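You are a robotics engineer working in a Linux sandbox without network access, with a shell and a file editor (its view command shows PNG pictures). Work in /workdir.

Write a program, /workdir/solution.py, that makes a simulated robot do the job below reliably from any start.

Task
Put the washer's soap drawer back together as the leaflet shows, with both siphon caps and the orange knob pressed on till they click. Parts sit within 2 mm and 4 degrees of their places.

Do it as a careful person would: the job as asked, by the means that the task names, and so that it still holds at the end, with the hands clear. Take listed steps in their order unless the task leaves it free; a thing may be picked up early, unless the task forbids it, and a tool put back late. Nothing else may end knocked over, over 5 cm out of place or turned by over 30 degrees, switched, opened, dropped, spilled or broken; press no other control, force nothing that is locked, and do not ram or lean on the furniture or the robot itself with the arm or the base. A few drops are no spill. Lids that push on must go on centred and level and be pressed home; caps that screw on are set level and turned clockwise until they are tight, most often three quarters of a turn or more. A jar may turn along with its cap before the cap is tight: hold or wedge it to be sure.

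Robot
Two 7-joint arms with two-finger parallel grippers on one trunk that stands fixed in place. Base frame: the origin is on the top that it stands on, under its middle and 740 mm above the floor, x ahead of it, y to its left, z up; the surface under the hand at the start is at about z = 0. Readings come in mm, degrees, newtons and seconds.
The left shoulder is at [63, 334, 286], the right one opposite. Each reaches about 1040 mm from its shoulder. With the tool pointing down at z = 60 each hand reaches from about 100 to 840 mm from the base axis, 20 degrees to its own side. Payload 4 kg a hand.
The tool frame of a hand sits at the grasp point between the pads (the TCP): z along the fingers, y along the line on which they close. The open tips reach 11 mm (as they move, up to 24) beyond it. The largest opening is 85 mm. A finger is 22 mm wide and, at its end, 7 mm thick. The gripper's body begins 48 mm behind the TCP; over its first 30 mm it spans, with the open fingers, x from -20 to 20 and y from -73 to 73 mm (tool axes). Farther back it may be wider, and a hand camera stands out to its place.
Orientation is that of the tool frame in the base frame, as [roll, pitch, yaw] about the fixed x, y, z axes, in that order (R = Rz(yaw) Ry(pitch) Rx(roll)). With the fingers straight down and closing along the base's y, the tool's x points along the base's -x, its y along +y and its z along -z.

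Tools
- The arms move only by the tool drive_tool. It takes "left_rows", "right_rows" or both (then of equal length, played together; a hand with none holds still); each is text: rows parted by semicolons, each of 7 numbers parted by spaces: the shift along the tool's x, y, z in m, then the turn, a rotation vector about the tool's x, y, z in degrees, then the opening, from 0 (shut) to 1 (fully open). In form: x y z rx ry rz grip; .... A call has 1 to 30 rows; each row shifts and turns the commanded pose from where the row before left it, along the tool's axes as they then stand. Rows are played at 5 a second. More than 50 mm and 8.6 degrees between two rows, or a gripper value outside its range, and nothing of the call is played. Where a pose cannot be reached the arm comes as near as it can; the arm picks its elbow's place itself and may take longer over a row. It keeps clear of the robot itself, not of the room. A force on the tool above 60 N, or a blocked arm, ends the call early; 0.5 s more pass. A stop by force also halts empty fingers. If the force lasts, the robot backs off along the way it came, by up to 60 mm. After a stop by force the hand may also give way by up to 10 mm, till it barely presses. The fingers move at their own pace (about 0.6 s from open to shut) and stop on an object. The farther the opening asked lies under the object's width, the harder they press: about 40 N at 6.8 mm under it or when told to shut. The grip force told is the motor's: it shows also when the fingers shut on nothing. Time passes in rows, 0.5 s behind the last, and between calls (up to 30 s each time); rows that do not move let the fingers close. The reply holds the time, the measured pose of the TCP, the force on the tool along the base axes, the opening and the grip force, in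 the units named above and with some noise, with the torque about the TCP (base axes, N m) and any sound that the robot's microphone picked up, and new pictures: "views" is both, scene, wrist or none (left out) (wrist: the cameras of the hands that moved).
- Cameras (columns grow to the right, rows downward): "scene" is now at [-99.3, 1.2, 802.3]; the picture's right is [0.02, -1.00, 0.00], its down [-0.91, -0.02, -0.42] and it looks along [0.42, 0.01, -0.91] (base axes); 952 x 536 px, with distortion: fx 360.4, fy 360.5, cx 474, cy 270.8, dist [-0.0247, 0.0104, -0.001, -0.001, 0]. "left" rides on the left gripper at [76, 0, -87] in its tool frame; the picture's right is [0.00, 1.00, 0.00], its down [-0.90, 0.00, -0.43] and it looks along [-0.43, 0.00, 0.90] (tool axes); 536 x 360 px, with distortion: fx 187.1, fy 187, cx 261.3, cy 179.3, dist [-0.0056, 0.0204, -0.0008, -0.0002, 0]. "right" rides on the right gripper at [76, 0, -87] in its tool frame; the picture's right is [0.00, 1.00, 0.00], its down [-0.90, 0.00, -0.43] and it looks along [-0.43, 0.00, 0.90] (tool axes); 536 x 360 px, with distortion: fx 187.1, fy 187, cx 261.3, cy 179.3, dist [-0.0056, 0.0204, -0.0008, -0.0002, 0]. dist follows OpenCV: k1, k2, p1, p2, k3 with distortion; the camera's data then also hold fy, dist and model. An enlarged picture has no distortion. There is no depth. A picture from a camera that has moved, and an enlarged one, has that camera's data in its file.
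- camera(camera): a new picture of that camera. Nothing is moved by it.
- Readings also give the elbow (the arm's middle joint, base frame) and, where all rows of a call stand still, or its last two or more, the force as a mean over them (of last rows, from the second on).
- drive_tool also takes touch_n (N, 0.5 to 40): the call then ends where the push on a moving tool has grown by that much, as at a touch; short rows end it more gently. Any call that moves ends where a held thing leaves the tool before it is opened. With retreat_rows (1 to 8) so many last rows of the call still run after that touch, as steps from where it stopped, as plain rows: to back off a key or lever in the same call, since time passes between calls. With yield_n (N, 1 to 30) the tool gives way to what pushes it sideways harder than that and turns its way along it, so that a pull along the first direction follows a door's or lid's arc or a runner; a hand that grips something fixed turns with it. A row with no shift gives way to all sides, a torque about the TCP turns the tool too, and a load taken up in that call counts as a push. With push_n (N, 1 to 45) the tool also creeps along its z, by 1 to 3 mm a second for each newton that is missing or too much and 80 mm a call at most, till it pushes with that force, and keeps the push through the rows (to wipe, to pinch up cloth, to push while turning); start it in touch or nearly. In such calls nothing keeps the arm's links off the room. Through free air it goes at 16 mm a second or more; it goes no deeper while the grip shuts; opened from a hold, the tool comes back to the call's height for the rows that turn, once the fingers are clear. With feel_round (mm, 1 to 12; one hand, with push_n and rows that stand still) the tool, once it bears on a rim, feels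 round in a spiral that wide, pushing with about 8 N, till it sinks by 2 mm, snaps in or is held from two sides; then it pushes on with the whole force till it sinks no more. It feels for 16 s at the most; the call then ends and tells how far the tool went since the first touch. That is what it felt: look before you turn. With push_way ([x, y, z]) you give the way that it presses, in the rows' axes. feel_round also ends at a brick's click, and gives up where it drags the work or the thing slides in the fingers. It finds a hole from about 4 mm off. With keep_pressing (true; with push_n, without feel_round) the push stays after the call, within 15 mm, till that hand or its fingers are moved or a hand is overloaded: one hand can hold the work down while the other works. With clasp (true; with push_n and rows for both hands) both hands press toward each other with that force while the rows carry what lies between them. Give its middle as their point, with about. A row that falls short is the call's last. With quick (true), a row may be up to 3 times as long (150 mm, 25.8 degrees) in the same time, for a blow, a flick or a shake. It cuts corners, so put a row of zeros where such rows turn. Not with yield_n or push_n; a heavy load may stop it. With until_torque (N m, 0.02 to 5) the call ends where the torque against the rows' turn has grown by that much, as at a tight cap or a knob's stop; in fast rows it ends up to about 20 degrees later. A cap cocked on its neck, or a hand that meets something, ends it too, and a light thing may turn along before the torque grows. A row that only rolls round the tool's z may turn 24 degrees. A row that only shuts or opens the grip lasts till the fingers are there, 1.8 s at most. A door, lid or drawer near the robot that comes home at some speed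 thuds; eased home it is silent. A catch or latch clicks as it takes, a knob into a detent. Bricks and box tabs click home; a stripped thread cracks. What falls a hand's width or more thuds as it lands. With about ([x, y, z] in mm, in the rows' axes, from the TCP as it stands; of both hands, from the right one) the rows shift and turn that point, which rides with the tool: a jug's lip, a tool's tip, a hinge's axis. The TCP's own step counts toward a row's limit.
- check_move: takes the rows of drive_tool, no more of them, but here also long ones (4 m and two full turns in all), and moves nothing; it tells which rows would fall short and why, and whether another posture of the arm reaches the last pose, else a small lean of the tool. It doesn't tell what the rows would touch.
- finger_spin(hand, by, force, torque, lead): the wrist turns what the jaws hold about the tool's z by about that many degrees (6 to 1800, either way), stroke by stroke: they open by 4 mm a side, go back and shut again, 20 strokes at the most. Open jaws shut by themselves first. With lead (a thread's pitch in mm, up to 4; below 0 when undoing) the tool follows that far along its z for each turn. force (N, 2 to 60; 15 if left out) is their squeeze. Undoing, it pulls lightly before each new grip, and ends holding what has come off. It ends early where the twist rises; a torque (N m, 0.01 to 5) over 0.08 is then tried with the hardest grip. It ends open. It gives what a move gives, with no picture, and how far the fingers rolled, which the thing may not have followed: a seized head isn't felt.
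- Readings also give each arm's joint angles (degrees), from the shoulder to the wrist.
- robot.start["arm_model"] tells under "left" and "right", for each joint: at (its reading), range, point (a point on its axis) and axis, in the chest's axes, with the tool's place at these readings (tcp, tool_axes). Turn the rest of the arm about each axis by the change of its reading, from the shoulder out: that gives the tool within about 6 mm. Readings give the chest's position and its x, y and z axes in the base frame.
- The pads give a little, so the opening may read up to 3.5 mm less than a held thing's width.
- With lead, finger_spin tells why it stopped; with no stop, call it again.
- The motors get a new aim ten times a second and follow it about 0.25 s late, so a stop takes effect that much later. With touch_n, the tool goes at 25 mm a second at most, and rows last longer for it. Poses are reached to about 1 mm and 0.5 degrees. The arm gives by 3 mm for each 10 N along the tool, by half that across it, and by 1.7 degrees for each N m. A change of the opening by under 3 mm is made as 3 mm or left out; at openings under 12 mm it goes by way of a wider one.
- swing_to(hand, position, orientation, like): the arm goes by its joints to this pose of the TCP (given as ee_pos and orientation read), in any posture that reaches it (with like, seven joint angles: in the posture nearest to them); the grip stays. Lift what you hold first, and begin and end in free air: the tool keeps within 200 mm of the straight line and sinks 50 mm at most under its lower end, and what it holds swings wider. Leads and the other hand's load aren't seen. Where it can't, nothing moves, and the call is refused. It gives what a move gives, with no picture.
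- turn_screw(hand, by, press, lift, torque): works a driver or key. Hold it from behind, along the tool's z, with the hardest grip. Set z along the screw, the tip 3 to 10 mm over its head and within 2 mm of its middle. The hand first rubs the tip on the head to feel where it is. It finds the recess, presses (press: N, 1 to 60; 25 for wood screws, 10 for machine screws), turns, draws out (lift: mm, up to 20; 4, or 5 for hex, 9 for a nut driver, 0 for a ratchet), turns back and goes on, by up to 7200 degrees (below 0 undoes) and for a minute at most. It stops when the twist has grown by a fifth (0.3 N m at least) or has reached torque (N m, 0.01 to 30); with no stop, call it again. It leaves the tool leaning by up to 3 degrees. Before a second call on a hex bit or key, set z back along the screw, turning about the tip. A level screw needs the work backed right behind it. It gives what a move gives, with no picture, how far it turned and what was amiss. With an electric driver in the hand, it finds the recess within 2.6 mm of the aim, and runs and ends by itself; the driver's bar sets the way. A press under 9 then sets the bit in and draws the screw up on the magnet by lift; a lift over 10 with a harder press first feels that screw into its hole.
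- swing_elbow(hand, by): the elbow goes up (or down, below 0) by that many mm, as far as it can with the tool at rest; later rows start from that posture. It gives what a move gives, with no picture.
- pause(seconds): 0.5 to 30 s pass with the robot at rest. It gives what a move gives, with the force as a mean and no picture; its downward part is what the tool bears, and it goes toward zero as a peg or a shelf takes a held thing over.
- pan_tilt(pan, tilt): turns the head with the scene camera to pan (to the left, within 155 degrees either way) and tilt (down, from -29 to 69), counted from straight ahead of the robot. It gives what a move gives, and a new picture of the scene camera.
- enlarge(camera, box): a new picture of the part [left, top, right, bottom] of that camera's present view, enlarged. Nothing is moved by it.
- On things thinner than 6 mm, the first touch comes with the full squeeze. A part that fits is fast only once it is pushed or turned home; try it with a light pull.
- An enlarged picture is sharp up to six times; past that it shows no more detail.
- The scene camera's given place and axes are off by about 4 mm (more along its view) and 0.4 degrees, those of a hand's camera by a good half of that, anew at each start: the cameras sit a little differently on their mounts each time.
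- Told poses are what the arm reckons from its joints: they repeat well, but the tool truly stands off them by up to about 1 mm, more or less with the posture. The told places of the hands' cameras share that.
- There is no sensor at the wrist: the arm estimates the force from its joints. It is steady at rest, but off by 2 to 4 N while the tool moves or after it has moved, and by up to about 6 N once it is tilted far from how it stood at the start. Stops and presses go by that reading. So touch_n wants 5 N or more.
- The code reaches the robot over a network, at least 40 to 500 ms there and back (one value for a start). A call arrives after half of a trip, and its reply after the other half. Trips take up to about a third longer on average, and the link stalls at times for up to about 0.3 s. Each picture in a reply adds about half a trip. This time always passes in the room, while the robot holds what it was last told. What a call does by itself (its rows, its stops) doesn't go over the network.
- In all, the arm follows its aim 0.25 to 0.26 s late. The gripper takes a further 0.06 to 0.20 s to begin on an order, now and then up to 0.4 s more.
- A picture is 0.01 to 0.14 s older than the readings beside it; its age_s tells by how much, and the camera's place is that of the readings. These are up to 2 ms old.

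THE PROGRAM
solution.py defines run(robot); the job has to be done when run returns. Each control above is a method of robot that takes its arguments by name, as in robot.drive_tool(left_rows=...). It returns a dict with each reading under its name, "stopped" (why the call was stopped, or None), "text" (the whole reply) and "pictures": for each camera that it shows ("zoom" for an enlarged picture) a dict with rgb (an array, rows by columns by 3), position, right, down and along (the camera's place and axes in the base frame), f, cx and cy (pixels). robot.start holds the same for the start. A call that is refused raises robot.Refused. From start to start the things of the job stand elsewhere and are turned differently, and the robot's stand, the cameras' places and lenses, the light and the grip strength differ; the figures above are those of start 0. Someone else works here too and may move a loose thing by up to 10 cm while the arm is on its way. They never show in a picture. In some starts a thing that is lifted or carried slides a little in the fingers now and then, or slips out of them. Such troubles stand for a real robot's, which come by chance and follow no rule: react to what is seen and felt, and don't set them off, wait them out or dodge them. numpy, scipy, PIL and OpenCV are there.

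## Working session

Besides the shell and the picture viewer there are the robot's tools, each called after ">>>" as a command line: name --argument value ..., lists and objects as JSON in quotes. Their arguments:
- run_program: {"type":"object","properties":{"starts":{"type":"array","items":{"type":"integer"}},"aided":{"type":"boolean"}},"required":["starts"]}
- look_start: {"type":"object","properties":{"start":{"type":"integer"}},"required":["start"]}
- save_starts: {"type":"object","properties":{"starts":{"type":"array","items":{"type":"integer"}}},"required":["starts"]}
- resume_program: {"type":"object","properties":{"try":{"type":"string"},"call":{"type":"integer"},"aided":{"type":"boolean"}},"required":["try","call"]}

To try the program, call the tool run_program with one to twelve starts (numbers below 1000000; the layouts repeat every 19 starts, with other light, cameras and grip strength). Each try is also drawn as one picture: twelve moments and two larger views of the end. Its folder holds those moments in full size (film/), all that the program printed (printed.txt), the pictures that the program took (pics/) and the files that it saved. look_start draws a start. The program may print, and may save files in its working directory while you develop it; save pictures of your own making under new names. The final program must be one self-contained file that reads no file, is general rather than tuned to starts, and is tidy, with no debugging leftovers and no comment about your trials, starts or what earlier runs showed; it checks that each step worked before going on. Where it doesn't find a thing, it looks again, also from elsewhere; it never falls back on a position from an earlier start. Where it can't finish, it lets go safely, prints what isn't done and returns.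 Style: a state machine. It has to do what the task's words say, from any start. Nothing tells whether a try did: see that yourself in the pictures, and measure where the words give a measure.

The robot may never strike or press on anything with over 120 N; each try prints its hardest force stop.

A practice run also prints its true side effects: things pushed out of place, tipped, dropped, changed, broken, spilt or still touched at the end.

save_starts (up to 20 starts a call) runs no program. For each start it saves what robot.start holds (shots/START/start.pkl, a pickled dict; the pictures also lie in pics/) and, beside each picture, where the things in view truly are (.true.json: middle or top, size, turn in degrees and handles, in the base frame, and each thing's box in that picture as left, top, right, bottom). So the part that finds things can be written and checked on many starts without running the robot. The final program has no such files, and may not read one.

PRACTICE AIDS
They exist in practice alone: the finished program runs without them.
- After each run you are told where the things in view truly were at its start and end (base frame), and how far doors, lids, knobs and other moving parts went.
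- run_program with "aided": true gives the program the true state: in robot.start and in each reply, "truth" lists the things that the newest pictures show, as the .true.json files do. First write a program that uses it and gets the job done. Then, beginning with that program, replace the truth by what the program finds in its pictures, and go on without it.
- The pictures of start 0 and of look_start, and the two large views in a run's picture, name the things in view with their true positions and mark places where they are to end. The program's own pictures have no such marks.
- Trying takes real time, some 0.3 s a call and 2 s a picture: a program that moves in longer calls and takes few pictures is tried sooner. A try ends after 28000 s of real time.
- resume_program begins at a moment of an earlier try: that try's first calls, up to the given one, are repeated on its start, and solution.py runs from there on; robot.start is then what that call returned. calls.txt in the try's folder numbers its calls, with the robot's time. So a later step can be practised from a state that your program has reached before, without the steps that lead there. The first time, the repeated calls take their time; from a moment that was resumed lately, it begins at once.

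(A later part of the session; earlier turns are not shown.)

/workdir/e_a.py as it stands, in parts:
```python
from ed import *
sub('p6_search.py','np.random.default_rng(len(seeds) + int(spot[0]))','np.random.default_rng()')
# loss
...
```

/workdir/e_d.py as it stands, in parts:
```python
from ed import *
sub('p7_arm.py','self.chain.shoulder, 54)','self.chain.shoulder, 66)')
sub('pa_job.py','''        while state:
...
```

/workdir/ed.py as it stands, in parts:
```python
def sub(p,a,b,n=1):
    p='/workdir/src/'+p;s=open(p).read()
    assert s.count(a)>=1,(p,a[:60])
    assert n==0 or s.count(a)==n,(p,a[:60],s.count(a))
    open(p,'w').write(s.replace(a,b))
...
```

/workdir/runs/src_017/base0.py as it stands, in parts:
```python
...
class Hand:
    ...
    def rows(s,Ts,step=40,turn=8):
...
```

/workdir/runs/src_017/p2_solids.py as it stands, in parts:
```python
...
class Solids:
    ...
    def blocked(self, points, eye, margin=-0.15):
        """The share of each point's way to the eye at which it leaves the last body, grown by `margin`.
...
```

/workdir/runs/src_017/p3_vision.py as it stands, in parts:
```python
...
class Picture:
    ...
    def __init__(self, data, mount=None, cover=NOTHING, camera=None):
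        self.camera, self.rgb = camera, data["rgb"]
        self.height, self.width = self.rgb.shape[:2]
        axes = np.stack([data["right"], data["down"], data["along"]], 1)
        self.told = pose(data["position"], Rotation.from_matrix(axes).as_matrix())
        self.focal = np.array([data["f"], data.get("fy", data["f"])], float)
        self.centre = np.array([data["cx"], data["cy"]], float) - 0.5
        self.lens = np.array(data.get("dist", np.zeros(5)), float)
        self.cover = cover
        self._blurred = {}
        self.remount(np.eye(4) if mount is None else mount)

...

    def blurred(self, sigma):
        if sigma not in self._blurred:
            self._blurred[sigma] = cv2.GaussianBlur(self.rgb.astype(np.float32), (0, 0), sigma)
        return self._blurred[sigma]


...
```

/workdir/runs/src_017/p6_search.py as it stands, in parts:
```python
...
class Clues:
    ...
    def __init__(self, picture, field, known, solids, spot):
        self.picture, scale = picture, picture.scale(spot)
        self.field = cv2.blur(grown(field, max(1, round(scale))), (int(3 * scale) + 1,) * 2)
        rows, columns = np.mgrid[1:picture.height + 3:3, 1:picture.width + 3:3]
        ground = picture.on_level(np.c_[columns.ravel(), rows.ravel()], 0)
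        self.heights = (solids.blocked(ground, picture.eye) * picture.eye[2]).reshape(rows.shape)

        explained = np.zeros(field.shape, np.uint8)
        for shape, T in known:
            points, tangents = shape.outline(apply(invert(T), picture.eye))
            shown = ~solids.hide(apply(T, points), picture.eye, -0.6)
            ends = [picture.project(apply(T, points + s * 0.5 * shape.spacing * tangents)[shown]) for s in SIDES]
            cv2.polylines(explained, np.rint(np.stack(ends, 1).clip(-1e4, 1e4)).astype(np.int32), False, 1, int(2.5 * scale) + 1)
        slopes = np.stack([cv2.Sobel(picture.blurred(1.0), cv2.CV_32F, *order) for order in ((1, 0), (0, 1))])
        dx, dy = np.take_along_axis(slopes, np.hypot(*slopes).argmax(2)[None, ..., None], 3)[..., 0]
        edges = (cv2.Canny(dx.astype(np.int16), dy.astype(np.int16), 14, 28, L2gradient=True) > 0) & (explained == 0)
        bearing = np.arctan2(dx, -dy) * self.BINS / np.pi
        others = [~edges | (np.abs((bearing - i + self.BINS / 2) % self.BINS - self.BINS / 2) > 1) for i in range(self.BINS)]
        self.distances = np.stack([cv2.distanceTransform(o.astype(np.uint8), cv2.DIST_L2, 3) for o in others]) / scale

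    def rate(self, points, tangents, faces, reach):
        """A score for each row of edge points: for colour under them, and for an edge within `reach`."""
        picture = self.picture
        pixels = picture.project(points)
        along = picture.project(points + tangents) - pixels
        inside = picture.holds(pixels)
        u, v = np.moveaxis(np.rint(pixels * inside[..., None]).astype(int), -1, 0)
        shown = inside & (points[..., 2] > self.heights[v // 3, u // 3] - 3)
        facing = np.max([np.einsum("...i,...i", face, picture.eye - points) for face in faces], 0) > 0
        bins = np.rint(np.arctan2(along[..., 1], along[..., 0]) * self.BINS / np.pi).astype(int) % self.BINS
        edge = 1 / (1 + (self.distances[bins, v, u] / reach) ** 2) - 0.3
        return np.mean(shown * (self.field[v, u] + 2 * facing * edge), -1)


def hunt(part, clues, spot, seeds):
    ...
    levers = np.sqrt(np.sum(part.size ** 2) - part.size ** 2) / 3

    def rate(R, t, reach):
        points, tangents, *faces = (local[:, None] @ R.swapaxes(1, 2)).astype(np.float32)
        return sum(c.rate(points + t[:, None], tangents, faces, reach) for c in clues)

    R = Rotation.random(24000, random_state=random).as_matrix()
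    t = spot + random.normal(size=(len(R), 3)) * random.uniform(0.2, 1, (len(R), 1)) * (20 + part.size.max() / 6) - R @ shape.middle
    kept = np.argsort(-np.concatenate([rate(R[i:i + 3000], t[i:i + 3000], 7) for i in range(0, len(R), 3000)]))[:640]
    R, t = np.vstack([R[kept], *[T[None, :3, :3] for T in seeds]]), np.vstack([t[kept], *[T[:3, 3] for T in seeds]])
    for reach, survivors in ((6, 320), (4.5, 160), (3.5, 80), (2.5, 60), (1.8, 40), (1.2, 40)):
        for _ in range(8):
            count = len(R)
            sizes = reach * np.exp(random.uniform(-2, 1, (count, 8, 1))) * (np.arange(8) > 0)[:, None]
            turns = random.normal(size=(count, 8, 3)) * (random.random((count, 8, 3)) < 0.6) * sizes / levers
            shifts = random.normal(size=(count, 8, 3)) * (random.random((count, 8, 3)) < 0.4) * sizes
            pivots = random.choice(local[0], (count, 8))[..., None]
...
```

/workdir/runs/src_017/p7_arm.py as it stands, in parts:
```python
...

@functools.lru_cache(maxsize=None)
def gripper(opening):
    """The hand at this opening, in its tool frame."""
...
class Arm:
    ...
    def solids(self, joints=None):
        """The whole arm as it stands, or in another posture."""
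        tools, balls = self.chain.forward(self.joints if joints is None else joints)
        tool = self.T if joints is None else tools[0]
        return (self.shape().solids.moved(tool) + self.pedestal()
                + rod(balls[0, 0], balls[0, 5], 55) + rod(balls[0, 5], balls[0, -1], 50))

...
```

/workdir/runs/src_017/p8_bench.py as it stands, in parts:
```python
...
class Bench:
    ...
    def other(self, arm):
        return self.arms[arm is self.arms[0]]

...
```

```bash
cd /workdir && cat src/pa_job.py
```

```text
# -------------------------------------------------------------------- the job

TOUCH = 8.0
SINK = 2.5
SQUEEZE = 8.0
PRESSES = (25.0, 35.0, 45.0)
NUDGES = ((0, 0), (-0.6, 0), (0.6, 0), (0, 0.8), (0, -0.8), (-1.2, 0), (1.2, 0))
SETBACKS_PER_PART = 10


def bearing_of(direction):
    return float(np.degrees(np.arctan2(direction[1], direction[0])))


class Job:
    """The state machine. Each state is a method that returns the next one, or None at the end."""

    def __init__(self, robot):
        self.bench = Bench(robot)
        self.troubles = (Setback, robot.Refused, ValueError, cv2.error)
        self.setbacks = collections.Counter()
        self.first_looks = {}
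        self.part = self.arm = self.grip = self.target = None
        self.misses = 0

    def run(self):
        state = self.survey
        while state:
            for arm in self.bench.arms:
                arm.whim = 1.5 * max(self.setbacks[self.part] - 1, 0)
            try:
                state = state()
            except self.troubles as setback:
                print(f"{self.part.name if self.part else 'drawer'}: {setback}")
                self.setbacks[self.part] += 1
                state = self.recover if self.setbacks[self.part] < SETBACKS_PER_PART else self.give_up

    # -- helpers

    def park(self, *arms):
        for arm in arms or self.bench.arms:
            arm.swing(arm.rest, self.bench.obstacles(arm))

    def move(self, arm, posture):
        """Swings an arm to a posture, once the other one, if it is idle, is out of the way."""
        other = self.bench.other(arm)
        if not other.load:
            self.park(other)
        arm.swing(posture, self.bench.obstacles(arm))

    def go_round(self, arms, points, bearings, zeniths, reach, screens=NOTHING):
        """Points a hand's camera at these points from each bearing in turn, and yields its arm."""
        for bearing in bearings:
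            sights = [slanting(bearing + aside, zenith) for zenith in zeniths for aside in (15, -15, 45, -45)]
            view = plan_view(self.bench, arms, points, sights, reach, screens + MAST)
            if view:
                self.move(view.arm, view.posture)
                yield view.arm

    def tool_at(self, height):
        """The tool's pose that holds the part this far above its seat."""
        return raised(self.target, height) @ invert(self.arm.held)

    def height(self):
        """How far the held part is above its seat."""
        return (self.arm.T @ self.arm.held)[2, 3] - self.target[2, 3]

    def refit(self, arm):
        """Corrects where the part lies by the camera of the hand that is about to take it."""
        bench, part = self.bench, self.part
        picture = bench.close_up(arm, part.corners())
        fit = Fit(part.shape, part.T, [picture], (1.5, 1.5, 0.3, 0.1, 0.1, 0.3), 4, bench.screens(part))
        if fit.count > 40 and fit.support < 0.42:
            raise Setback("it has been moved")
        part.T = fit.T

    def close_on(self, arm, grip):
        """Brings the open fingers round the part, by eye and then by feel, and shuts them.

        Fingertips that have to reach down to the ground are made to bear on it lightly.
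        """
        part, opening = self.part, arm.asked
        above = backed(part.T @ grip.entry, 42)
        free = arm.drive(above, 4, touch_n=TOUCH)
        if free:
            self.refit(arm)
            G = part.T @ grip.entry
            arm.trim(backed(G, 42), [Z * 20], 0.7)
            sink = SINK * (self.bench.clearance(gripper(round(grip.width)), G) < 2)
            free = arm.drive(raised(G, -sink), 3, touch_n=TOUCH) or distance(arm.T, G)[0] < 3
        if free:
            arm.fingers(grip.width - SQUEEZE if grip.width > 30 else 0)
        if not free or not grip.fits(arm.opening):
            arm.fingers(opening)
            arm.drive(backed(above, STANDOFF - 42), 6)
            raise Setback("the fingers missed it" if free else "the fingers met something")
        held = grip.skew @ invert(arm.T) @ part.T
        arm.load, arm.held = part, shift(y=-apply(held, grip.T[:3, 3])[1]) @ held
        self.arm, self.grip = arm, grip

    def fit_load(self, pictures, drift):
        """Measures how the part sits between the fingers. Tells whether it has slid there."""
        arm, part = self.arm, self.part
        before, pads, screens = arm.T @ arm.held, arm.T @ shift(z=14), self.bench.screens(part)
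        fit = Fit(part.shape, before, pictures, (2, 0.7, 2, 0.7, 3, 0.7), 5, screens, pads, drift)
        if fit.support < 0.7:
            turned = [pads @ turn(Y, angle) @ invert(pads) @ before for angle in range(-90, 91, 15)]
            wide = [Fit(part.shape, T, pictures, (9, 0.7, 9, 0.7, 8, 0.7), 18, screens, pads, drift) for T in turned]
            fit = max(wide + [fit], key=lambda fit: fit.evidence)
        if fit.support < 0.45:
            raise Setback("it does not show in the fingers")
        part.T, arm.held = fit.T, invert(arm.T) @ fit.T
        slid = np.any(np.greater(part.apart(invert(self.grip.T), arm.held), (4, 7)))
        if slid:
            self.grip = Grip(invert(arm.held), self.grip.width, 0, self.grip.placing)
        return slid

    def tub_pictures(self, arms, part=None):
        """Pictures of the tub, or of a part in or over it, with the cameras' poses set right by the tub."""
        bench, pictures = self.bench, []
        points = apply(bench.tub, [(x, y, 40) for x in (-130, 110) for y in (-90, 90)])
        for arm in arms:
            views = [bench.close_up(arm, np.vstack([points, part.corners()]) if part else points)]
            if part and part.size.max() < 150:
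                views.append(bench.close_up(arm, part.corners()))
            pictures += bench.anchor(views, part)[-1:]
        return pictures

    def shows_in_place(self, part, pictures):
        """Whether the pictures show the part in its place; None if too little of it is in sight."""
        fit = Fit(part.shape, part.T, pictures, (1.5, 1.5, 2.5, 1.5, 1.5, 1.5), 5, self.bench.screens(part), drift=0.2)
        return None if fit.count < 80 else fit.support > 0.45 and self.bench.sits(part, fit.T)

    # -- states: finding

    def survey(self):
        """Finds the board, and learns how the three cameras sit on their mounts."""
        bench = self.bench
        self.park()
        for pan, tilt in ((0, 62), (0, 69), (20, 55), (-20, 55)):
            rough = find_board(bench.turn_head(pan, tilt))
            fit = None if rough is None else Fit(STATION, rough, [bench.head], (10, 10, 6, 0.4, 0.4, 2), 20)
            if fit and fit.support > 0.4:
                break
        else:
            raise Setback("the board does not show")
        bench.tub = shift(*fit.T[:2, 3]) @ turn(Z, yaw_of(fit.T))
        pictures = [bench.overview()]
        bench.find_leaflet(pictures[0])
        centre = apply(bench.tub, [(0, 0, 40)])
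        for arm in bench.arms:
            bearings = bearing_of(centre[0] - arm.chain.shoulder) + np.array([90, 180, 270])
            pictures += [bench.close_up(arm, centre, 145) for _ in self.go_round([arm], centre, bearings, [20], 270)]
        bench.mounts, bench.tub = calibrate(STATION, bench.tub, pictures)
        for picture in pictures:
            bench.learn_white(picture)
        return self.next_step

    def next_step(self):
        self.part = next((part for part in self.bench.parts if not part.placed), None)
        return self.locate if self.part else self.review

    def locate(self):
        """Finds the loose parts with the head's camera."""
        self.park()
        self.first_looks.setdefault(self.part, self.bench.look_round())
        return self.inspect if self.part.guesses else self.search

    def inspect(self):
        """Measures the part and its near neighbours from two sides."""
        bench, part = self.bench, self.part
        points = thinned(apply(part.T, part.shape.points), 10)
        near = [p for p in bench.parts if not p.placed and p.guesses and p.solids().gaps(points).min() < 45]
        pictures = {p: [bench.close_up(None, p.corners())] for p in near}
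        if part.round:
            across = part.T[:3, 2] if abs(part.T[2, 2]) < 0.8 else X
        else:
            across = np.cross(Z, part.T[:3, np.argmax(part.size)])
        bearings = bearing_of(across) + np.array([0, 180])
        for arm in self.go_round(bench.arms, points, bearings, (38, 22), 185 + part.size.max() / 5, bench.screens(part)):
            for p in near:
                pictures[p].append(bench.close_up(arm, p.corners()))
            if part.shape is LONG:
                pictures[part].append(bench.close_up(arm, part.middle(), 48))
        fits = {p: bench.measure(p, p.guesses, pictures[p]) for p in near}
        for p, fit in fits.items():
            if fit.support > 0.5:
                bench.note(p, fit.T)
        return self.choose if fits[part].support > 0.7 else self.search

    def search(self):
        """Looks from three sides, wherever something of it may show, for a part that does not lie as expected."""
        bench, part = self.bench, self.part
        seeds = [T for T in (part.T, part.lost_at) if T is not None]
        part.lose(part.lost_at)
        self.park()
        spots = bench.spots(part, bench.overview(), self.first_looks[part])
        spots += [apply(bench.settle(part.shape, T), part.shape.middle) + 20 * Z for T in seeds]
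        spots += [spot for arm in bench.arms for spot in bench.spots(part, bench.overview(arm))]
        tried, half = [], 30 + part.size.max() / 2
        for spot in spots:
            if len(tried) == 4 or any(np.linalg.norm(spot - other) < 0.6 * half for other in tried):
                continue
            tried.append(spot)
            points = spot + 15 * np.vstack([np.eye(3), -np.eye(3)])
            arms = self.go_round(bench.arms, points, (0, 120, 240), (25, 14), 190 + half, bench.screens(part))
            pictures = [bench.close_up(arm, spot, half) for arm in itertools.chain([None], arms)]
            guesses = hunt(part, [bench.clues(part, picture, spot) for picture in pictures], spot, seeds + [bench.seat(part)])
            fit = bench.measure(part, guesses, pictures)
            if fit.support > 0.58:
                bench.note(part, fit.T)
                return self.choose
        raise Setback("it does not show")

    # -- states: fetching

    def choose(self):
        """Goes to the part to take it, unless it has fallen into its place."""
        bench, part = self.bench, self.part
        for arm in bench.arms:
            arm.clicked = False
        if bench.sits(part, part.T):
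            self.target = bench.seat(part)
            return self.reach_over if part.round else self.check
        pick = plan_pick(bench, part)
        if not pick:
            raise Setback("there is no room for the fingers")
        self.arm, self.grip = pick.arm, pick.grip
        part.tried.append(part.T @ pick.grip.entry)
        self.arm.fingers(pick.opening)
        self.move(pick.arm, pick.posture)
        self.refit(pick.arm)
        return self.take

    def take(self):
        arm = self.arm
        self.close_on(arm, self.grip)
        start = arm.T
        arm.drive(raised(start, 16), 3)
        arm.drive(raised(start, LIFT), 10)
        return self.carry if self.grip.placing else self.hand_over

    def hand_over(self):
        """Passes a part that did not stand upright to the other hand, which takes it by its top."""
        bench, part = self.bench, self.part
        giver, giving, taker = self.arm, self.grip, bench.other(self.arm)
        self.park(taker)
        plan = plan_hand_over(bench, giver, part, giving, {})
        if not plan:
            return self.set_down
        self.move(giver, plan.giving)
        part.T = giver.T @ giver.held
        if self.fit_load([bench.close_up(giver, part.corners(), 25)], 0):
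            return self.hand_over
        taker.fingers(plan.grip.opening(12))
        self.move(taker, plan.taking)
        if self.fit_load([bench.close_up(arm, part.corners(), 20) for arm in bench.arms], 1.0):
            return self.hand_over
        self.close_on(taker, plan.grip)
        giver.load = None
        giver.fingers(giving.opening(10))
        giver.drive(backed(giver.T, STANDOFF), 8)
        return self.carry

    def carry(self):
        """Brings the part over its seat, and the other hand's camera beside it."""
        bench, part, arm = self.bench, self.part, self.arm
        place = plan_place(bench, arm, part, arm.held, self.grip)
        if not place:
            return self.set_down
        self.target, self.misses = place.T, 0
        self.move(arm, place.posture)
        arm.drive(self.tool_at(part.travel + 30), 8)
        part.T = arm.T @ arm.held
        points = thinned(apply(raised(self.target, part.travel + HOVER), part.shape.points), 10)
        bearings = sorted(range(0, 360, 30), key=lambda a: abs(slanting(a, 90) @ arm.T[:3, 0]))[:10]
        sights = [slanting(a, zenith) for a in bearings for zenith in (58, 70)]
        screens = arm.shape().solids.moved(self.tool_at(part.travel + HOVER)) + bench.screens(part)
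        sweep = sum((arm.shape().solids.moved(self.tool_at(h)) for h in (0, part.travel + STANDOFF)), NOTHING)
        view = plan_view(bench, [bench.other(arm)], points, sights, 270, screens, sweep)
        if view:
            self.move(view.arm, view.posture)
        return self.align

    # -- states: fitting

    def align(self):
        """Lines the part up just over its guides."""
        bench, arm, part = self.bench, self.arm, self.part
        for _ in range(5):
            arm.fingers(0)
            part.T = arm.T @ arm.held
            if self.fit_load(self.tub_pictures([*bench.arms, None], part), 0.2):
                seated = self.tool_at(0)
                if distance(arm.T, seated)[1] > 8 or room(self.grip.opening(8), [seated], bench.things(part)) < 1:
                    arm.drive(raised(arm.T, STANDOFF), 8)
                    return self.carry
            goal = shift(*NUDGES[self.misses]) @ self.tool_at(part.travel + HOVER)
            feet = apply(arm.held, [(x, y, 0) for x in (part.shape.low[0], part.shape.high[0])
                                    for y in (part.shape.low[1], part.shape.high[1])])
            close = np.linalg.norm(apply(arm.T, feet) - apply(goal, feet), axis=1).max() < 2.5
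            if not close and not arm.drive(goal, 4, touch_n=TOUCH):
                raise Setback("it met something above its place")
            arm.trim(goal, feet)
            if close:
                return self.insert
        raise Setback("it does not come to rest over its place")

    def insert(self):
        """Lowers the part by feel."""
        arm, part = self.arm, self.part
        arm.drive(raised(arm.T, -self.height() - 5), 1.5, touch_n=TOUCH)
        return self.release if self.height() < (part.travel - 4 if part.round else 3) else self.back_out

    def back_out(self):
        self.arm.drive(raised(self.arm.T, self.part.travel + HOVER - self.height()), 3)
        self.misses += 1
        if self.misses == len(NUDGES):
            raise Setback("it does not go into its place")
        return self.align

    def release(self):
        arm, part = self.arm, self.part
        part.T, arm.load = raised(self.target, max(self.height(), 0) if part.round else 0), None
        arm.fingers(self.grip.opening(8))
        arm.drive(backed(arm.T, 35), 4)
        arm.drive(raised(arm.T, STANDOFF - 35), 10)
        return self.press if part.round and not arm.clicked else self.check

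    def reach_over(self):
        """Brings a hand over a cap or the knob that sits loose on its post."""
        bench, part = self.bench, self.part
        tips = Grip(pose(Z * (part.size[2] + tip_reach(0)), DOWN[:3, :3]), 0, 0, True)
        place = next(reachable(bench, [plan_place(bench, arm, part, invert(tips.T), tips) for arm in bench.arms]), None)
        if not place:
            raise Setback("no hand reaches its post")
        self.arm = place.arm
        self.move(place.arm, place.posture)
        return self.press

    def press(self):
        """Presses a cap or the knob on with the shut fingertips, harder each time, till it clicks."""
        arm, part = self.arm, self.part
        upright = Rotation.align_vectors([-Z], [arm.T[:3, 2]])[0].as_matrix() @ arm.T[:3, :3]
        home = pose(apply(self.target, Z * (part.size[2] + tip_reach(0))), upright)
        above = raised(home, part.T[2, 3] - self.target[2, 3] + HOVER)
        arm.fingers(0)
        arm.drive(above, 8)
        arm.trim(above, [Z * 24], 0.8)
        arm.drive(raised(home, -7), 1.5, touch_n=TOUCH)
        for force in PRESSES if arm.T[2, 3] > home[2, 3] - 3 else ():
            if not arm.clicked:
                arm.press(force)
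        arm.drive(raised(arm.T, STANDOFF), 8)
        if not arm.clicked:
            raise Setback("it does not click")
        part.T = self.target
        return self.check

    def check(self):
        """Measures whether the part sits in its place."""
        if not self.shows_in_place(self.part, self.tub_pictures([*self.bench.arms, None], self.part)):
            raise Setback("it does not sit in its place")
        self.part.T, self.part.placed = self.target, True
        return self.next_step

    def review(self):
        """Looks the finished drawer over from both sides and from the head."""
        bench = self.bench
        arms = self.go_round(bench.arms, apply(bench.tub, [(0, 0, 50)]), (90, 270), (25, 15), 280)
        pictures = self.tub_pictures(arms)
        self.park()
        pictures += self.tub_pictures([None])
        for part in bench.parts:
            if self.shows_in_place(part, pictures) is False:
                self.part, part.placed = part, False
                raise Setback("it has left its place")
        print("The soap drawer is together.")

    # -- states: setbacks

    def set_down(self):
        """Lays the part on a free spot, to take it anew."""
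        self.lay_down(self.arm)
        raise Setback("laid down to be taken anew")

    def lay_down(self, arm):
        place = plan_set_down(self.bench, arm)
        if not place:
            raise Setback("there is no free spot")
        self.move(arm, place.posture)
        self.lower(arm, place.T)

    def lower(self, arm, T):
        """Lowers what the arm holds by feel toward this pose, and lets it go."""
        G = T @ invert(arm.held)
        if arm.drive(raised(G, 25), 5, touch_n=TOUCH):
            arm.drive(raised(G, -8), 1.5, touch_n=TOUCH)
        part, arm.load = arm.load, None
        part.T, part.tumbled = T, True
        arm.fingers(min(arm.opening + 14, 85))
        arm.drive(backed(arm.T, 40), 5)
        arm.drive(raised(arm.T, LIFT - 40), 10)

    def clear_hands(self):
        """Lifts both hands clear and lays down what they still hold."""
        for arm in self.bench.arms:
            if arm.T[2, 3] < 140:
                arm.drive(raised(arm.T, 150 - arm.T[2, 3]), 5)
        for arm in self.bench.arms:
            if arm.load:
                self.lay_down(arm)

    def recover(self):
        self.clear_hands()
        return self.next_step if self.bench.white else self.survey

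    def let_go(self):
        """Lowers what a hand could lay down nowhere else, right where it is."""
        for arm in self.bench.arms:
            if arm.load:
                self.lower(arm, self.bench.settle(arm.load.shape, arm.T @ arm.held))

    def give_up(self):
        for step in (self.clear_hands, self.let_go, self.park):
            try:
                step()
            except self.troubles as trouble:
                print(trouble)
        print("Not done:", ", ".join(part.name for part in self.bench.parts if not part.placed))


def run(robot):
    Job(robot).run()
```

```bash
cd /workdir && cat src/debug.py m35.py dev.py cfg_drop.py
```

```text
# ======================= DEV ONLY =======================
import time, pickle, traceback, sys
np.set_printoptions(precision=2,suppress=True,linewidth=200)
_log=open('log.txt','w');_all=open('all.txt','w');_now=[0.0,0];_t0=time.time()
def log(*a):
    _log.write('%6.1f #%d '%(_now[0],_now[1])+' '.join(str(x) for x in a)+'\n');_log.flush()
def vec(T): return np.r_[T[:3,3],spin_vector(T[:3,:3])]
def overlay(pic,shape,T,hidden):
    im=pic.rgb.copy()
    pts=apply(T,shape.outline(apply(invert(T),pic.eye))[0])
    pts=pts[~(hidden.hide(pts,pic.eye)|pic.cover.hide(pts,pic.eye,1.))]
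    for u in pic.project(pts):
        if abs(u).max()<1e4: cv2.circle(im,tuple(np.rint(u*8).astype(int).tolist()),5,(255,0,0),-1,cv2.LINE_AA,3)
    return cv2.resize(im,(536,int(536*im.shape[0]/im.shape[1])),interpolation=cv2.INTER_AREA)
def dump(tag,fit,extra=None):
    name='d%04d_%s'%(_now[1],tag.replace(' ','_'))
    ims=[overlay(p,fit.shape,shift(*np.c_[p.T[:3,:2],unit(apply(fit.T,fit.shape.middle)-p.eye)]@fit.change[6+3*i:9+3*i])@fit.T,fit.hidden_by) for i,p in enumerate(fit.pictures)]
    M=np.zeros((358,536*len(ims),3),np.uint8)
    for i,im in enumerate(ims): M[:im.shape[0],536*i:536*i+536]=im[:358]
    cv2.imwrite(name+'.jpg',M[:,:,::-1],[1,92])
    ps=[dict(p.__dict__,_blurred={},cover=(p.cover.planes,p.cover.corners)) for p in fit.pictures]
    pickle.dump(dict(pictures=ps,T=fit.T,first=fit.first,frame=fit.frame,spread=fit.spread,hidden=(fit.hidden_by.planes,fit.hidden_by.corners),extra=extra),open(name+'.pkl','wb'))
class Spy:
    def __init__(s,r): s.r=r;s.start=r.start;s.Refused=r.Refused;s.truth={}
    def __getattr__(s,n):
        f=getattr(s.r,n)
        def g(**k):
            try: r=f(**k)
            except s.r.Refused as e:
                log('   REFUSED',n,e,k);raise
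            _now[0]=r.get('time_s',_now[0]);_now[1]+=1
            if 'left_ee_pos' in r and n!='enlarge': _all.write('#%d %.1f %s %s\n'%(_now[1],_now[0],n,{a:b for a,b in k.items() if a not in('position','orientation')} if n!='drive_tool' else list(k))+''.join('    %s %s %s q %s F %s w %s\n'%(h[0],r[h+'_ee_pos'],r[h+'_orientation'],r[h+'_joint angles'],r[h+'_force'],r[h+'_width']) for h in('left','right')));_all.flush()
            extra=[l for l in r['text'].split('\n') if any(w in l.lower() for w in ('leant','sound','heard','click','thud','short of','fell short'))]
            if r.get('stopped') or extra or 'push_n' in k:
                h='left' if 'left_rows' in k or k.get('hand')=='left' else 'right'
                log('   >',n,h,{a:b for a,b in k.items() if 'rows' not in a and a not in('position','orientation','like','hand')},str(r.get('stopped'))[:70],extra,'p',r[h+'_ee_pos'],'F',r[h+'_force'],'w',r[h+'_width'])
            t=r.get('truth')
            if t:
                for x in (t['things'] if isinstance(t,dict) else t): s.truth[x['name']]=x
            return r
        return g
_fits=[]
_Fit=Fit.__init__
def _f(s,*a,**k):
    _Fit(s,*a,**k);_fits.append(s);del _fits[:-16]
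Fit.__init__=_f
def wrap(cls,name,after):
    f=getattr(cls,name)
    def g(s,*a,**k):
        r=None
        try:
            r=f(s,*a,**k);return r
        finally: after(s,r,*a,**k)
    g.__name__=name
    setattr(cls,name,g)
def _measure(b,fit,part,guesses,pictures):
    if fit:
        log('   measure',part.name,'sup %.2f'%fit.support,b.scores,'mid',apply(fit.T,part.shape.middle),'rot',vec(fit.T)[3:],'drift',fit.change[6:].round(1));dump('measure '+part.name,fit,guesses)
wrap(Bench,'measure',_measure)
wrap(Bench,'anchor',lambda b,r,ps,part:log('   anchor',ps[0].camera,'sup %.2f n %d'%(_fits[-1].support,_fits[-1].count),_fits[-1].change[:6]))
def _load(j,r,ps,d):
    f=([x for x in _fits if x.T is j.part.T]+[max(_fits[-14:],key=lambda f:f.evidence)])[0]
    if f.shape is j.part.shape:
        log('   load sup %.2f n %d'%(f.support,f.count),'chg',f.change[:6],'drift',f.change[6:].round(1),'vs grip',vec(j.arm.held@j.grip.T),'w',j.arm.opening,'SLID' if r else '');dump('load '+j.part.name,f)
wrap(Job,'fit_load',_load)
def _last(tag):
    def h(j,r,*a):
        f=_fits[-1]
        log('   '+tag,'sup %.2f n %d'%(f.support,f.count),'chg',f.change[:6],r if tag=='check' else '')
        if f.support<.7: dump(tag,f)
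    return h
wrap(Job,'refit',_last('pre'));wrap(Job,'shows_in_place',_last('check'))
_pp=plan_pick
def plan_pick(b,p):
    t=time.process_time();k=_pp(b,p)
    if k: log('   pick',k.arm.name,'cost %.1f'%k.cost,'grip',vec(k.grip.T),k.grip.width,k.grip.placing,'skew',vec(k.grip.skew)[3:].round(),'open %.0f'%k.opening,'slant %.0f'%angle_between((p.T@k.grip.T)[:3,2],-Z),'cpu %.0f'%(time.process_time()-t))
    return k
_hunt=hunt
def hunt(part,clues,spot,seeds):
    g=_hunt(part,clues,spot,seeds);t=_J[0].bench.robot.truth.get(NAMES[part.name],{})
    log('   hunt spot',spot.round(),'truth',t.get('centre'),t.get('tilt'));snap(_J[0],'hunt',dict(spot=spot,seeds=seeds,truth=t));return g
_J=[None]
wrap(Job,'survey',lambda j,r:log('   tub',vec(j.bench.tub),{k:vec(v) for k,v in j.bench.mounts.items()}))
NAMES={'yellow siphon cap':'yellow siphon cap','blue siphon cap':'blue siphon cap','orange knob':'orange release knob','long divider':'long grey divider','green gate':'green liquid gate','short divider':'short white divider','softener cover':'blue softener cover','drawer front':'white drawer front'}
def _at(j,r):
    out={}
    for p in j.bench.parts:
        t=j.bench.robot.truth.get(NAMES[p.name],{}).get('centre')
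        if not p.placed and (p is j.part or p.T is None or t and np.linalg.norm(p.middle()-t)>9): out[p.name[:6]]=(None if p.T is None else p.middle().round().astype(int).tolist(),t)
    log('   at',out)
wrap(Job,'locate',_at)
def _off(j,r):
    if j.arm and j.arm.load: log('   off',vec(invert(j.target)@j.arm.T@j.arm.held),'yaw %.0f'%yaw_of(j.target))
wrap(Job,'align',_off);wrap(Job,'insert',_off);wrap(Job,'press',_off)
def snap(j,tag,extra=None):
    b=j.bench;ix=lambda p:None if p is None else b.parts.index(p)
    g=j.grip
    pickle.dump(dict(extra=extra,model={k:b.robot.start[k] for k in('arm_model','chest position')},tub=b.tub,leaflet=b.leaflet,mounts=b.mounts,white=b.white,part=ix(j.part),
        parts=[dict(T=p.T,guesses=p.guesses,placed=p.placed,tumbled=p.tumbled,lost_at=p.lost_at) for p in b.parts],
        arms=[dict(T=a.T,joints=a.joints,opening=a.opening,asked=a.asked,camera=a.camera,held=a.held,load=ix(a.load)) for a in b.arms],
        arm=None if j.arm is None else b.arms.index(j.arm),target=j.target,
        grip=g and (j.part.grips.index(g) if j.part and g in j.part.grips else (g.T,g.width,g.cost,g.placing))),open('s%04d_%s.pkl'%(_now[1],tag),'wb'))
def _state(name):
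    f=getattr(Job,name)
    def g(s):
        log(name.upper(),s.part.name if s.part else '');snap(s,name)
        try: return f(s)
        except Setback as e:
            log('!! SETBACK',e);snap(s,'x');raise
    setattr(Job,name,g)
for _n in 'survey locate inspect search choose take hand_over carry align insert back_out reach_over press release check set_down recover give_up review'.split():
    if hasattr(Job,_n): _state(_n)
_cfg={}
#CFG
def run(robot):
    try:
        job=_J[0]=Job(Spy(robot))
        if 'setup' in _cfg: _cfg['setup'](job)
        job.run()
    except Exception:
        log(traceback.format_exc());print(traceback.format_exc()[-600:])
    log('END real %.0f cpu %.0f'%(time.time()-_t0,time.process_time()))
from dev import *
import resource
j,b=S(17,103,353,'search');p=j.part
seeds=[p.T,p.lost_at];p.lose(p.lost_at)
for a in b.arms: a.joints=a.rest;a.T=a.chain.forward(a.rest)[0][0]
ps=[b._picture(loadpic(f'runs/017_start103/pics/{n}_zoom'),c) for n,c in((405,'scene'),(408,'left'),(410,'left'),(414,'right'))]
spot=ps[1].on_level([[268,178]],30)[0];print(spot)
for k in range(3):
    t=time.time();cl=[b.clues(p,q,spot) for q in ps];print('clues',time.time()-t,resource.getrusage(0).ru_maxrss/1e3)
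    g=hunt(p,cl,spot,seeds+[b.seat(p)]);print('hunt',time.time()-t,resource.getrusage(0).ru_maxrss/1e3)
    f=b.measure(p,g,ps);print(f.support,apply(f.T,p.shape.middle),time.time()-t,resource.getrusage(0).ru_maxrss/1e3)
import os
os.environ["OMP_NUM_THREADS"]="1";os.environ["OPENBLAS_NUM_THREADS"]="1"
import glob,time
from util import loadstart,loadpic,save,mosaic,lab,P,pickle,json
for f in sorted(glob.glob('/workdir/src/p[0-9a-z]_*.py')):
    exec(compile(open(f).read(),f,'exec'),globals())
np.set_printoptions(precision=2,suppress=True,linewidth=200)
def overlay(pic,items,k=2,hidden=NOTHING,crop=None):
    im=cv2.resize(pic.rgb,None,fx=k,fy=k,interpolation=cv2.INTER_CUBIC)
    for shape,T in items:
        pts=apply(T,shape.outline(apply(invert(T),pic.eye))[0])
        pts=pts[~(hidden.hide(pts,pic.eye)|pic.cover.hide(pts,pic.eye,1.))]
        for u in pic.project(pts):
            if abs(u).max()<1e4: cv2.circle(im,tuple(np.rint(((u+.5)*k-.5)*8).astype(int).tolist()),6,(255,0,0),-1,cv2.LINE_AA,3)
    return im
def vec(T): return np.r_[T[:3,3],spin_vector(T[:3,:3])]
def R2(run,s,n): return pickle.load(open(f'/workdir/runs/{run:03d}_start{s}/{n}.pkl','rb'))
def prof(p,T,a,b,w=(0,0,0),thr=4):
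    a=np.array(a,float);b=np.array(b,float);n=int(np.linalg.norm(b-a)/0.05)
    Xs=np.linspace(a,b,n);v=0
    for k in np.linspace(-1,1,7):
        uv=p.project(apply(T,Xs+k*np.array(w)));v=v+np.stack([ndimage.map_coordinates(p.rgb[...,c].astype(float),[uv[:,1],uv[:,0]],order=3) for c in range(3)],1)/7
    px=np.linalg.norm(uv[-1]-uv[0])/n
    g=ndimage.gaussian_filter1d(v,0.4/px,axis=0,order=1)/px;m=np.linalg.norm(g,axis=1)/1.73
    k=int(np.argmax(abs(b-a)))
    return ' '.join('%.1f(%+d)'%(Xs[i][k],m[i]*np.sign(g[i].sum())) for i in range(1,n-1) if m[i]>thr and m[i]>=m[i-1] and m[i]>m[i+1])
def truth(s,name):
    return [t for t in json.load(open(f'/workdir/shots/{s}/pics/000_scene.true.json'))['things'] if t['name']==name][0]
NAMES={'yellow siphon cap':'yellow siphon cap','blue siphon cap':'blue siphon cap','orange knob':'orange release knob','long divider':'long grey divider','green gate':'green liquid gate','short divider':'short white divider','softener cover':'blue softener cover','drawer front':'white drawer front'}
class Fake:
    Refused=KeyError
    def __init__(s,n): s.start=loadstart(n)
def bench7(s):
    b=Bench(Fake(s))
    for a in b.arms: a.joints=a.rest; a.T=a.chain.forward(a.rest)[0][0]
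    p=b._picture(R2(7,s,'s'),'scene')
    T=Fit(STATION,find_board(p),[p],(10,10,6,.4,.4,2),20).T
    T=shift(*T[:2,3])@turn(Z,yaw_of(T))
    z=b._picture(R2(7,s,'s_all'),'scene')
    ps=[z]+[Picture(R2(7,s,f'{n}{i}'),camera=n) for n in('left','right') for i in range(3)]
    b.mounts,b.tub=calibrate(STATION,T,ps)
    b.learn_white(z);b.find_leaflet(z)
    return b,z
def undump(f):
    d=pickle.load(open(glob.glob(f)[0],'rb'));ps=[]
    for x in d['pictures']:
        p=Picture.__new__(Picture);p.__dict__.update(x);p.cover=Solids(*x['cover']);ps.append(p)
    d['pictures']=ps;d['hidden']=Solids(*d['hidden']);return d
def D(run,s,n): return undump(f'/workdir/runs/{run:03d}_start{s}/d{n:04d}*.pkl')
def S(run,s,n,tag='*'):
    d=pickle.load(open(sorted(glob.glob(f'/workdir/runs/{run:03d}_start{s}/s{n:04d}_{tag}.pkl'))[0],'rb'))
    r=Fake(s%19);r.start.update(d['model']);j=Job(r);b=j.bench
    b.tub,b.leaflet,b.mounts,b.white=d['tub'],d['leaflet'],d['mounts'],d['white']
    for p,x in zip(b.parts,d['parts']): p.__dict__.update(x)
    for a,x in zip(b.arms,d['arms']):
        a.__dict__.update(x);a.load=None if x['load'] is None else b.parts[x['load']]
    j.part=None if d['part'] is None else b.parts[d['part']];j.arm=None if d['arm'] is None else b.arms[d['arm']];j.target=d['target']
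    g=d['grip'];j.grip=None if g is None else j.part.grips[g] if isinstance(g,int) else Grip(*g)
    j.extra=d.get('extra');return j,b
def _setup(job):
    rng=np.random.default_rng(int(abs(sum(job.bench.robot.start['left_joint angles']))*977+time.time()))
    done=set();move=Job.move;b=job.bench
    def dropping(s,arm,posture):
        p=arm.load;state=sys._getframe(1).f_code.co_name
        if not p or p in done or state not in('carry','hand_over') or (state=='hand_over' and rng.random()<.6): return move(s,arm,posture)
        done.add(p)
        if not b.other(arm).load: s.park(b.other(arm))
        qs=[arm.joints]+(arm.route(posture,b.obstacles(arm)) or [arm.joints])
        u=min(rng.uniform(0.05,1.15),1)*(len(qs)-1);k=min(int(u),len(qs)-2)
        for q in qs[1:k+1]+[qs[k]+(u-k)*(qs[k+1]-qs[k])]: arm._swing_straight(q)
        if u==len(qs)-1 and state=='carry': arm.drive(raised(arm.T,-rng.uniform(0,55)),8)
        arm.drive(arm.T@twist(np.r_[0,0,0,rng.normal(size=3)*3]))
        log('   INDUCED at',apply(invert(b.tub)@arm.T@arm.held,p.shape.middle).round())
        arm.fingers(min(arm.opening+25,85));arm.fingers(0)
        return move(s,arm,posture)
    Job.move=dropping
    def give_up(s):
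        log('!! GIVEUP',s.part.name);print('GIVEUP',s.part.name)
        try: s.clear_hands()
        except Setback: return None
        s.part.placed=True
        return s.next_step
    Job.give_up=give_up
    Job.review=lambda s:None
    global print
    print=lambda *a:None
_cfg['setup']=_setup
```

```bash
cd /workdir && cat ed.py && cat > e40.py <<'EOF'
from ed import *
sub('p3_vision.py','''        self._blurred = {}
''','')
sub('p3_vision.py','''    def blurred(self, sigma):
        if sigma not in self._blurred:
            self._blurred[sigma] = cv2.GaussianBlur(self.rgb.astype(np.float32), (0, 0), sigma)
        return self._blurred[sigma]
''','''    @functools.lru_cache(maxsize=10)
    def blurred(self, sigma):
        return cv2.GaussianBlur(self.rgb.astype(np.float32), (0, 0), sigma)
''')
sub('p6_search.py','''        self.heights = (solids.blocked(ground, picture.eye) * picture.eye[2]).reshape(rows.shape)
''','''        shares = np.concatenate([solids.blocked(strip, picture.eye) for strip in np.array_split(ground, 12)])
        self.heights = shares.reshape(rows.shape) * picture.eye[2]
''')
sub('p6_search.py','''        self.distances = np.stack([cv2.distanceTransform(o.astype(np.uint8), cv2.DIST_L2, 3) for o in others]) / scale
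''','''        distances = (cv2.distanceTransform(other.astype(np.uint8), cv2.DIST_L2, 3) / scale for other in others)
        self.distances = np.stack([np.minimum(d, 200).astype(np.float16) for d in distances])
''')
sub('p6_search.py','''        edge = 1 / (1 + (self.distances[bins, v, u] / reach) ** 2) - 0.3
''','''        edge = 1 / (1 + (self.distances[bins, v, u].astype(np.float32) / reach) ** 2) - 0.3
''')
sub('p6_search.py','''    def rate(R, t, reach):
        points, tangents, *faces = (local[:, None] @ R.swapaxes(1, 2)).astype(np.float32)
        return sum(c.rate(points + t[:, None], tangents, faces, reach) for c in clues)
''','''    def rate(R, t, reach):
        scores = []
        for batch in np.array_split(np.arange(len(R)), len(R) // 500 + 1):
            points, tangents, *faces = (local[:, None] @ R[batch].swapaxes(1, 2)).astype(np.float32)
            scores.append(sum(c.rate(points + t[batch, None], tangents, faces, reach) for c in clues))
        return np.concatenate(scores)
''')
sub('p6_search.py','''np.argsort(-np.concatenate([rate(R[i:i + 3000], t[i:i + 3000], 7) for i in range(0, len(R), 3000)]))[:640]''','''np.argsort(-rate(R, t, 7))[:640]''')
sub('p7_arm.py','''@functools.lru_cache(maxsize=None)
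def gripper''','''@functools.lru_cache(maxsize=None)
def gripper''')
EOF
python3 e40.py; sed -i 's/^print(\[list(q._blurred.*$//' m36.py; python3 m36.py | tail -12; python3 m35.py
```

```text
def sub(p,a,b,n=1):
    p='/workdir/src/'+p;s=open(p).read()
    assert s.count(a)>=1,(p,a[:60])
    assert n==0 or s.count(a)==n,(p,a[:60],s.count(a))
    open(p,'w').write(s.replace(a,b))
def between(p,a,b,new):
    p='/workdir/src/'+p;s=open(p).read()
    i=s.index(a);j=s.index(b,i) if b else len(s)
    open(p,'w').write(s[:i]+new+s[j:])
[(537, 952, 3), (357, 536, 3), (357, 536, 3), (357, 536, 3)]
pics         rss 115 cur 8 peak 9
[378.27  35.54  30.  ]
clue         rss 167 cur 31 peak 71
clue         rss 169 cur 40 peak 55
clue         rss 177 cur 49 peak 64
clue         rss 187 cur 57 peak 72
hunt         rss 187 cur 57 peak 65
measure      rss 195 cur 62 peak 71
del          rss 186 cur 39 peak 62
pick         rss 187 cur 40 peak 42
find         rss 189 cur 44 peak 59
[378.27  35.54  30.  ]
clues 0.6211020946502686 184.172
hunt 5.390224933624268 184.172
0.7507002197137916 [363.74  36.48  56.45] 6.395081043243408 186.896
clues 0.627331018447876 229.756
hunt 5.426470756530762 229.756
0.7310804105237978 [363.42  33.34  57.42] 7.2660300731658936 229.756
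clues 0.6446120738983154 230.86
hunt 5.593641519546509 230.86
0.693152253405621 [361.75  31.94  53.5 ] 6.636279344558716 230.86
```

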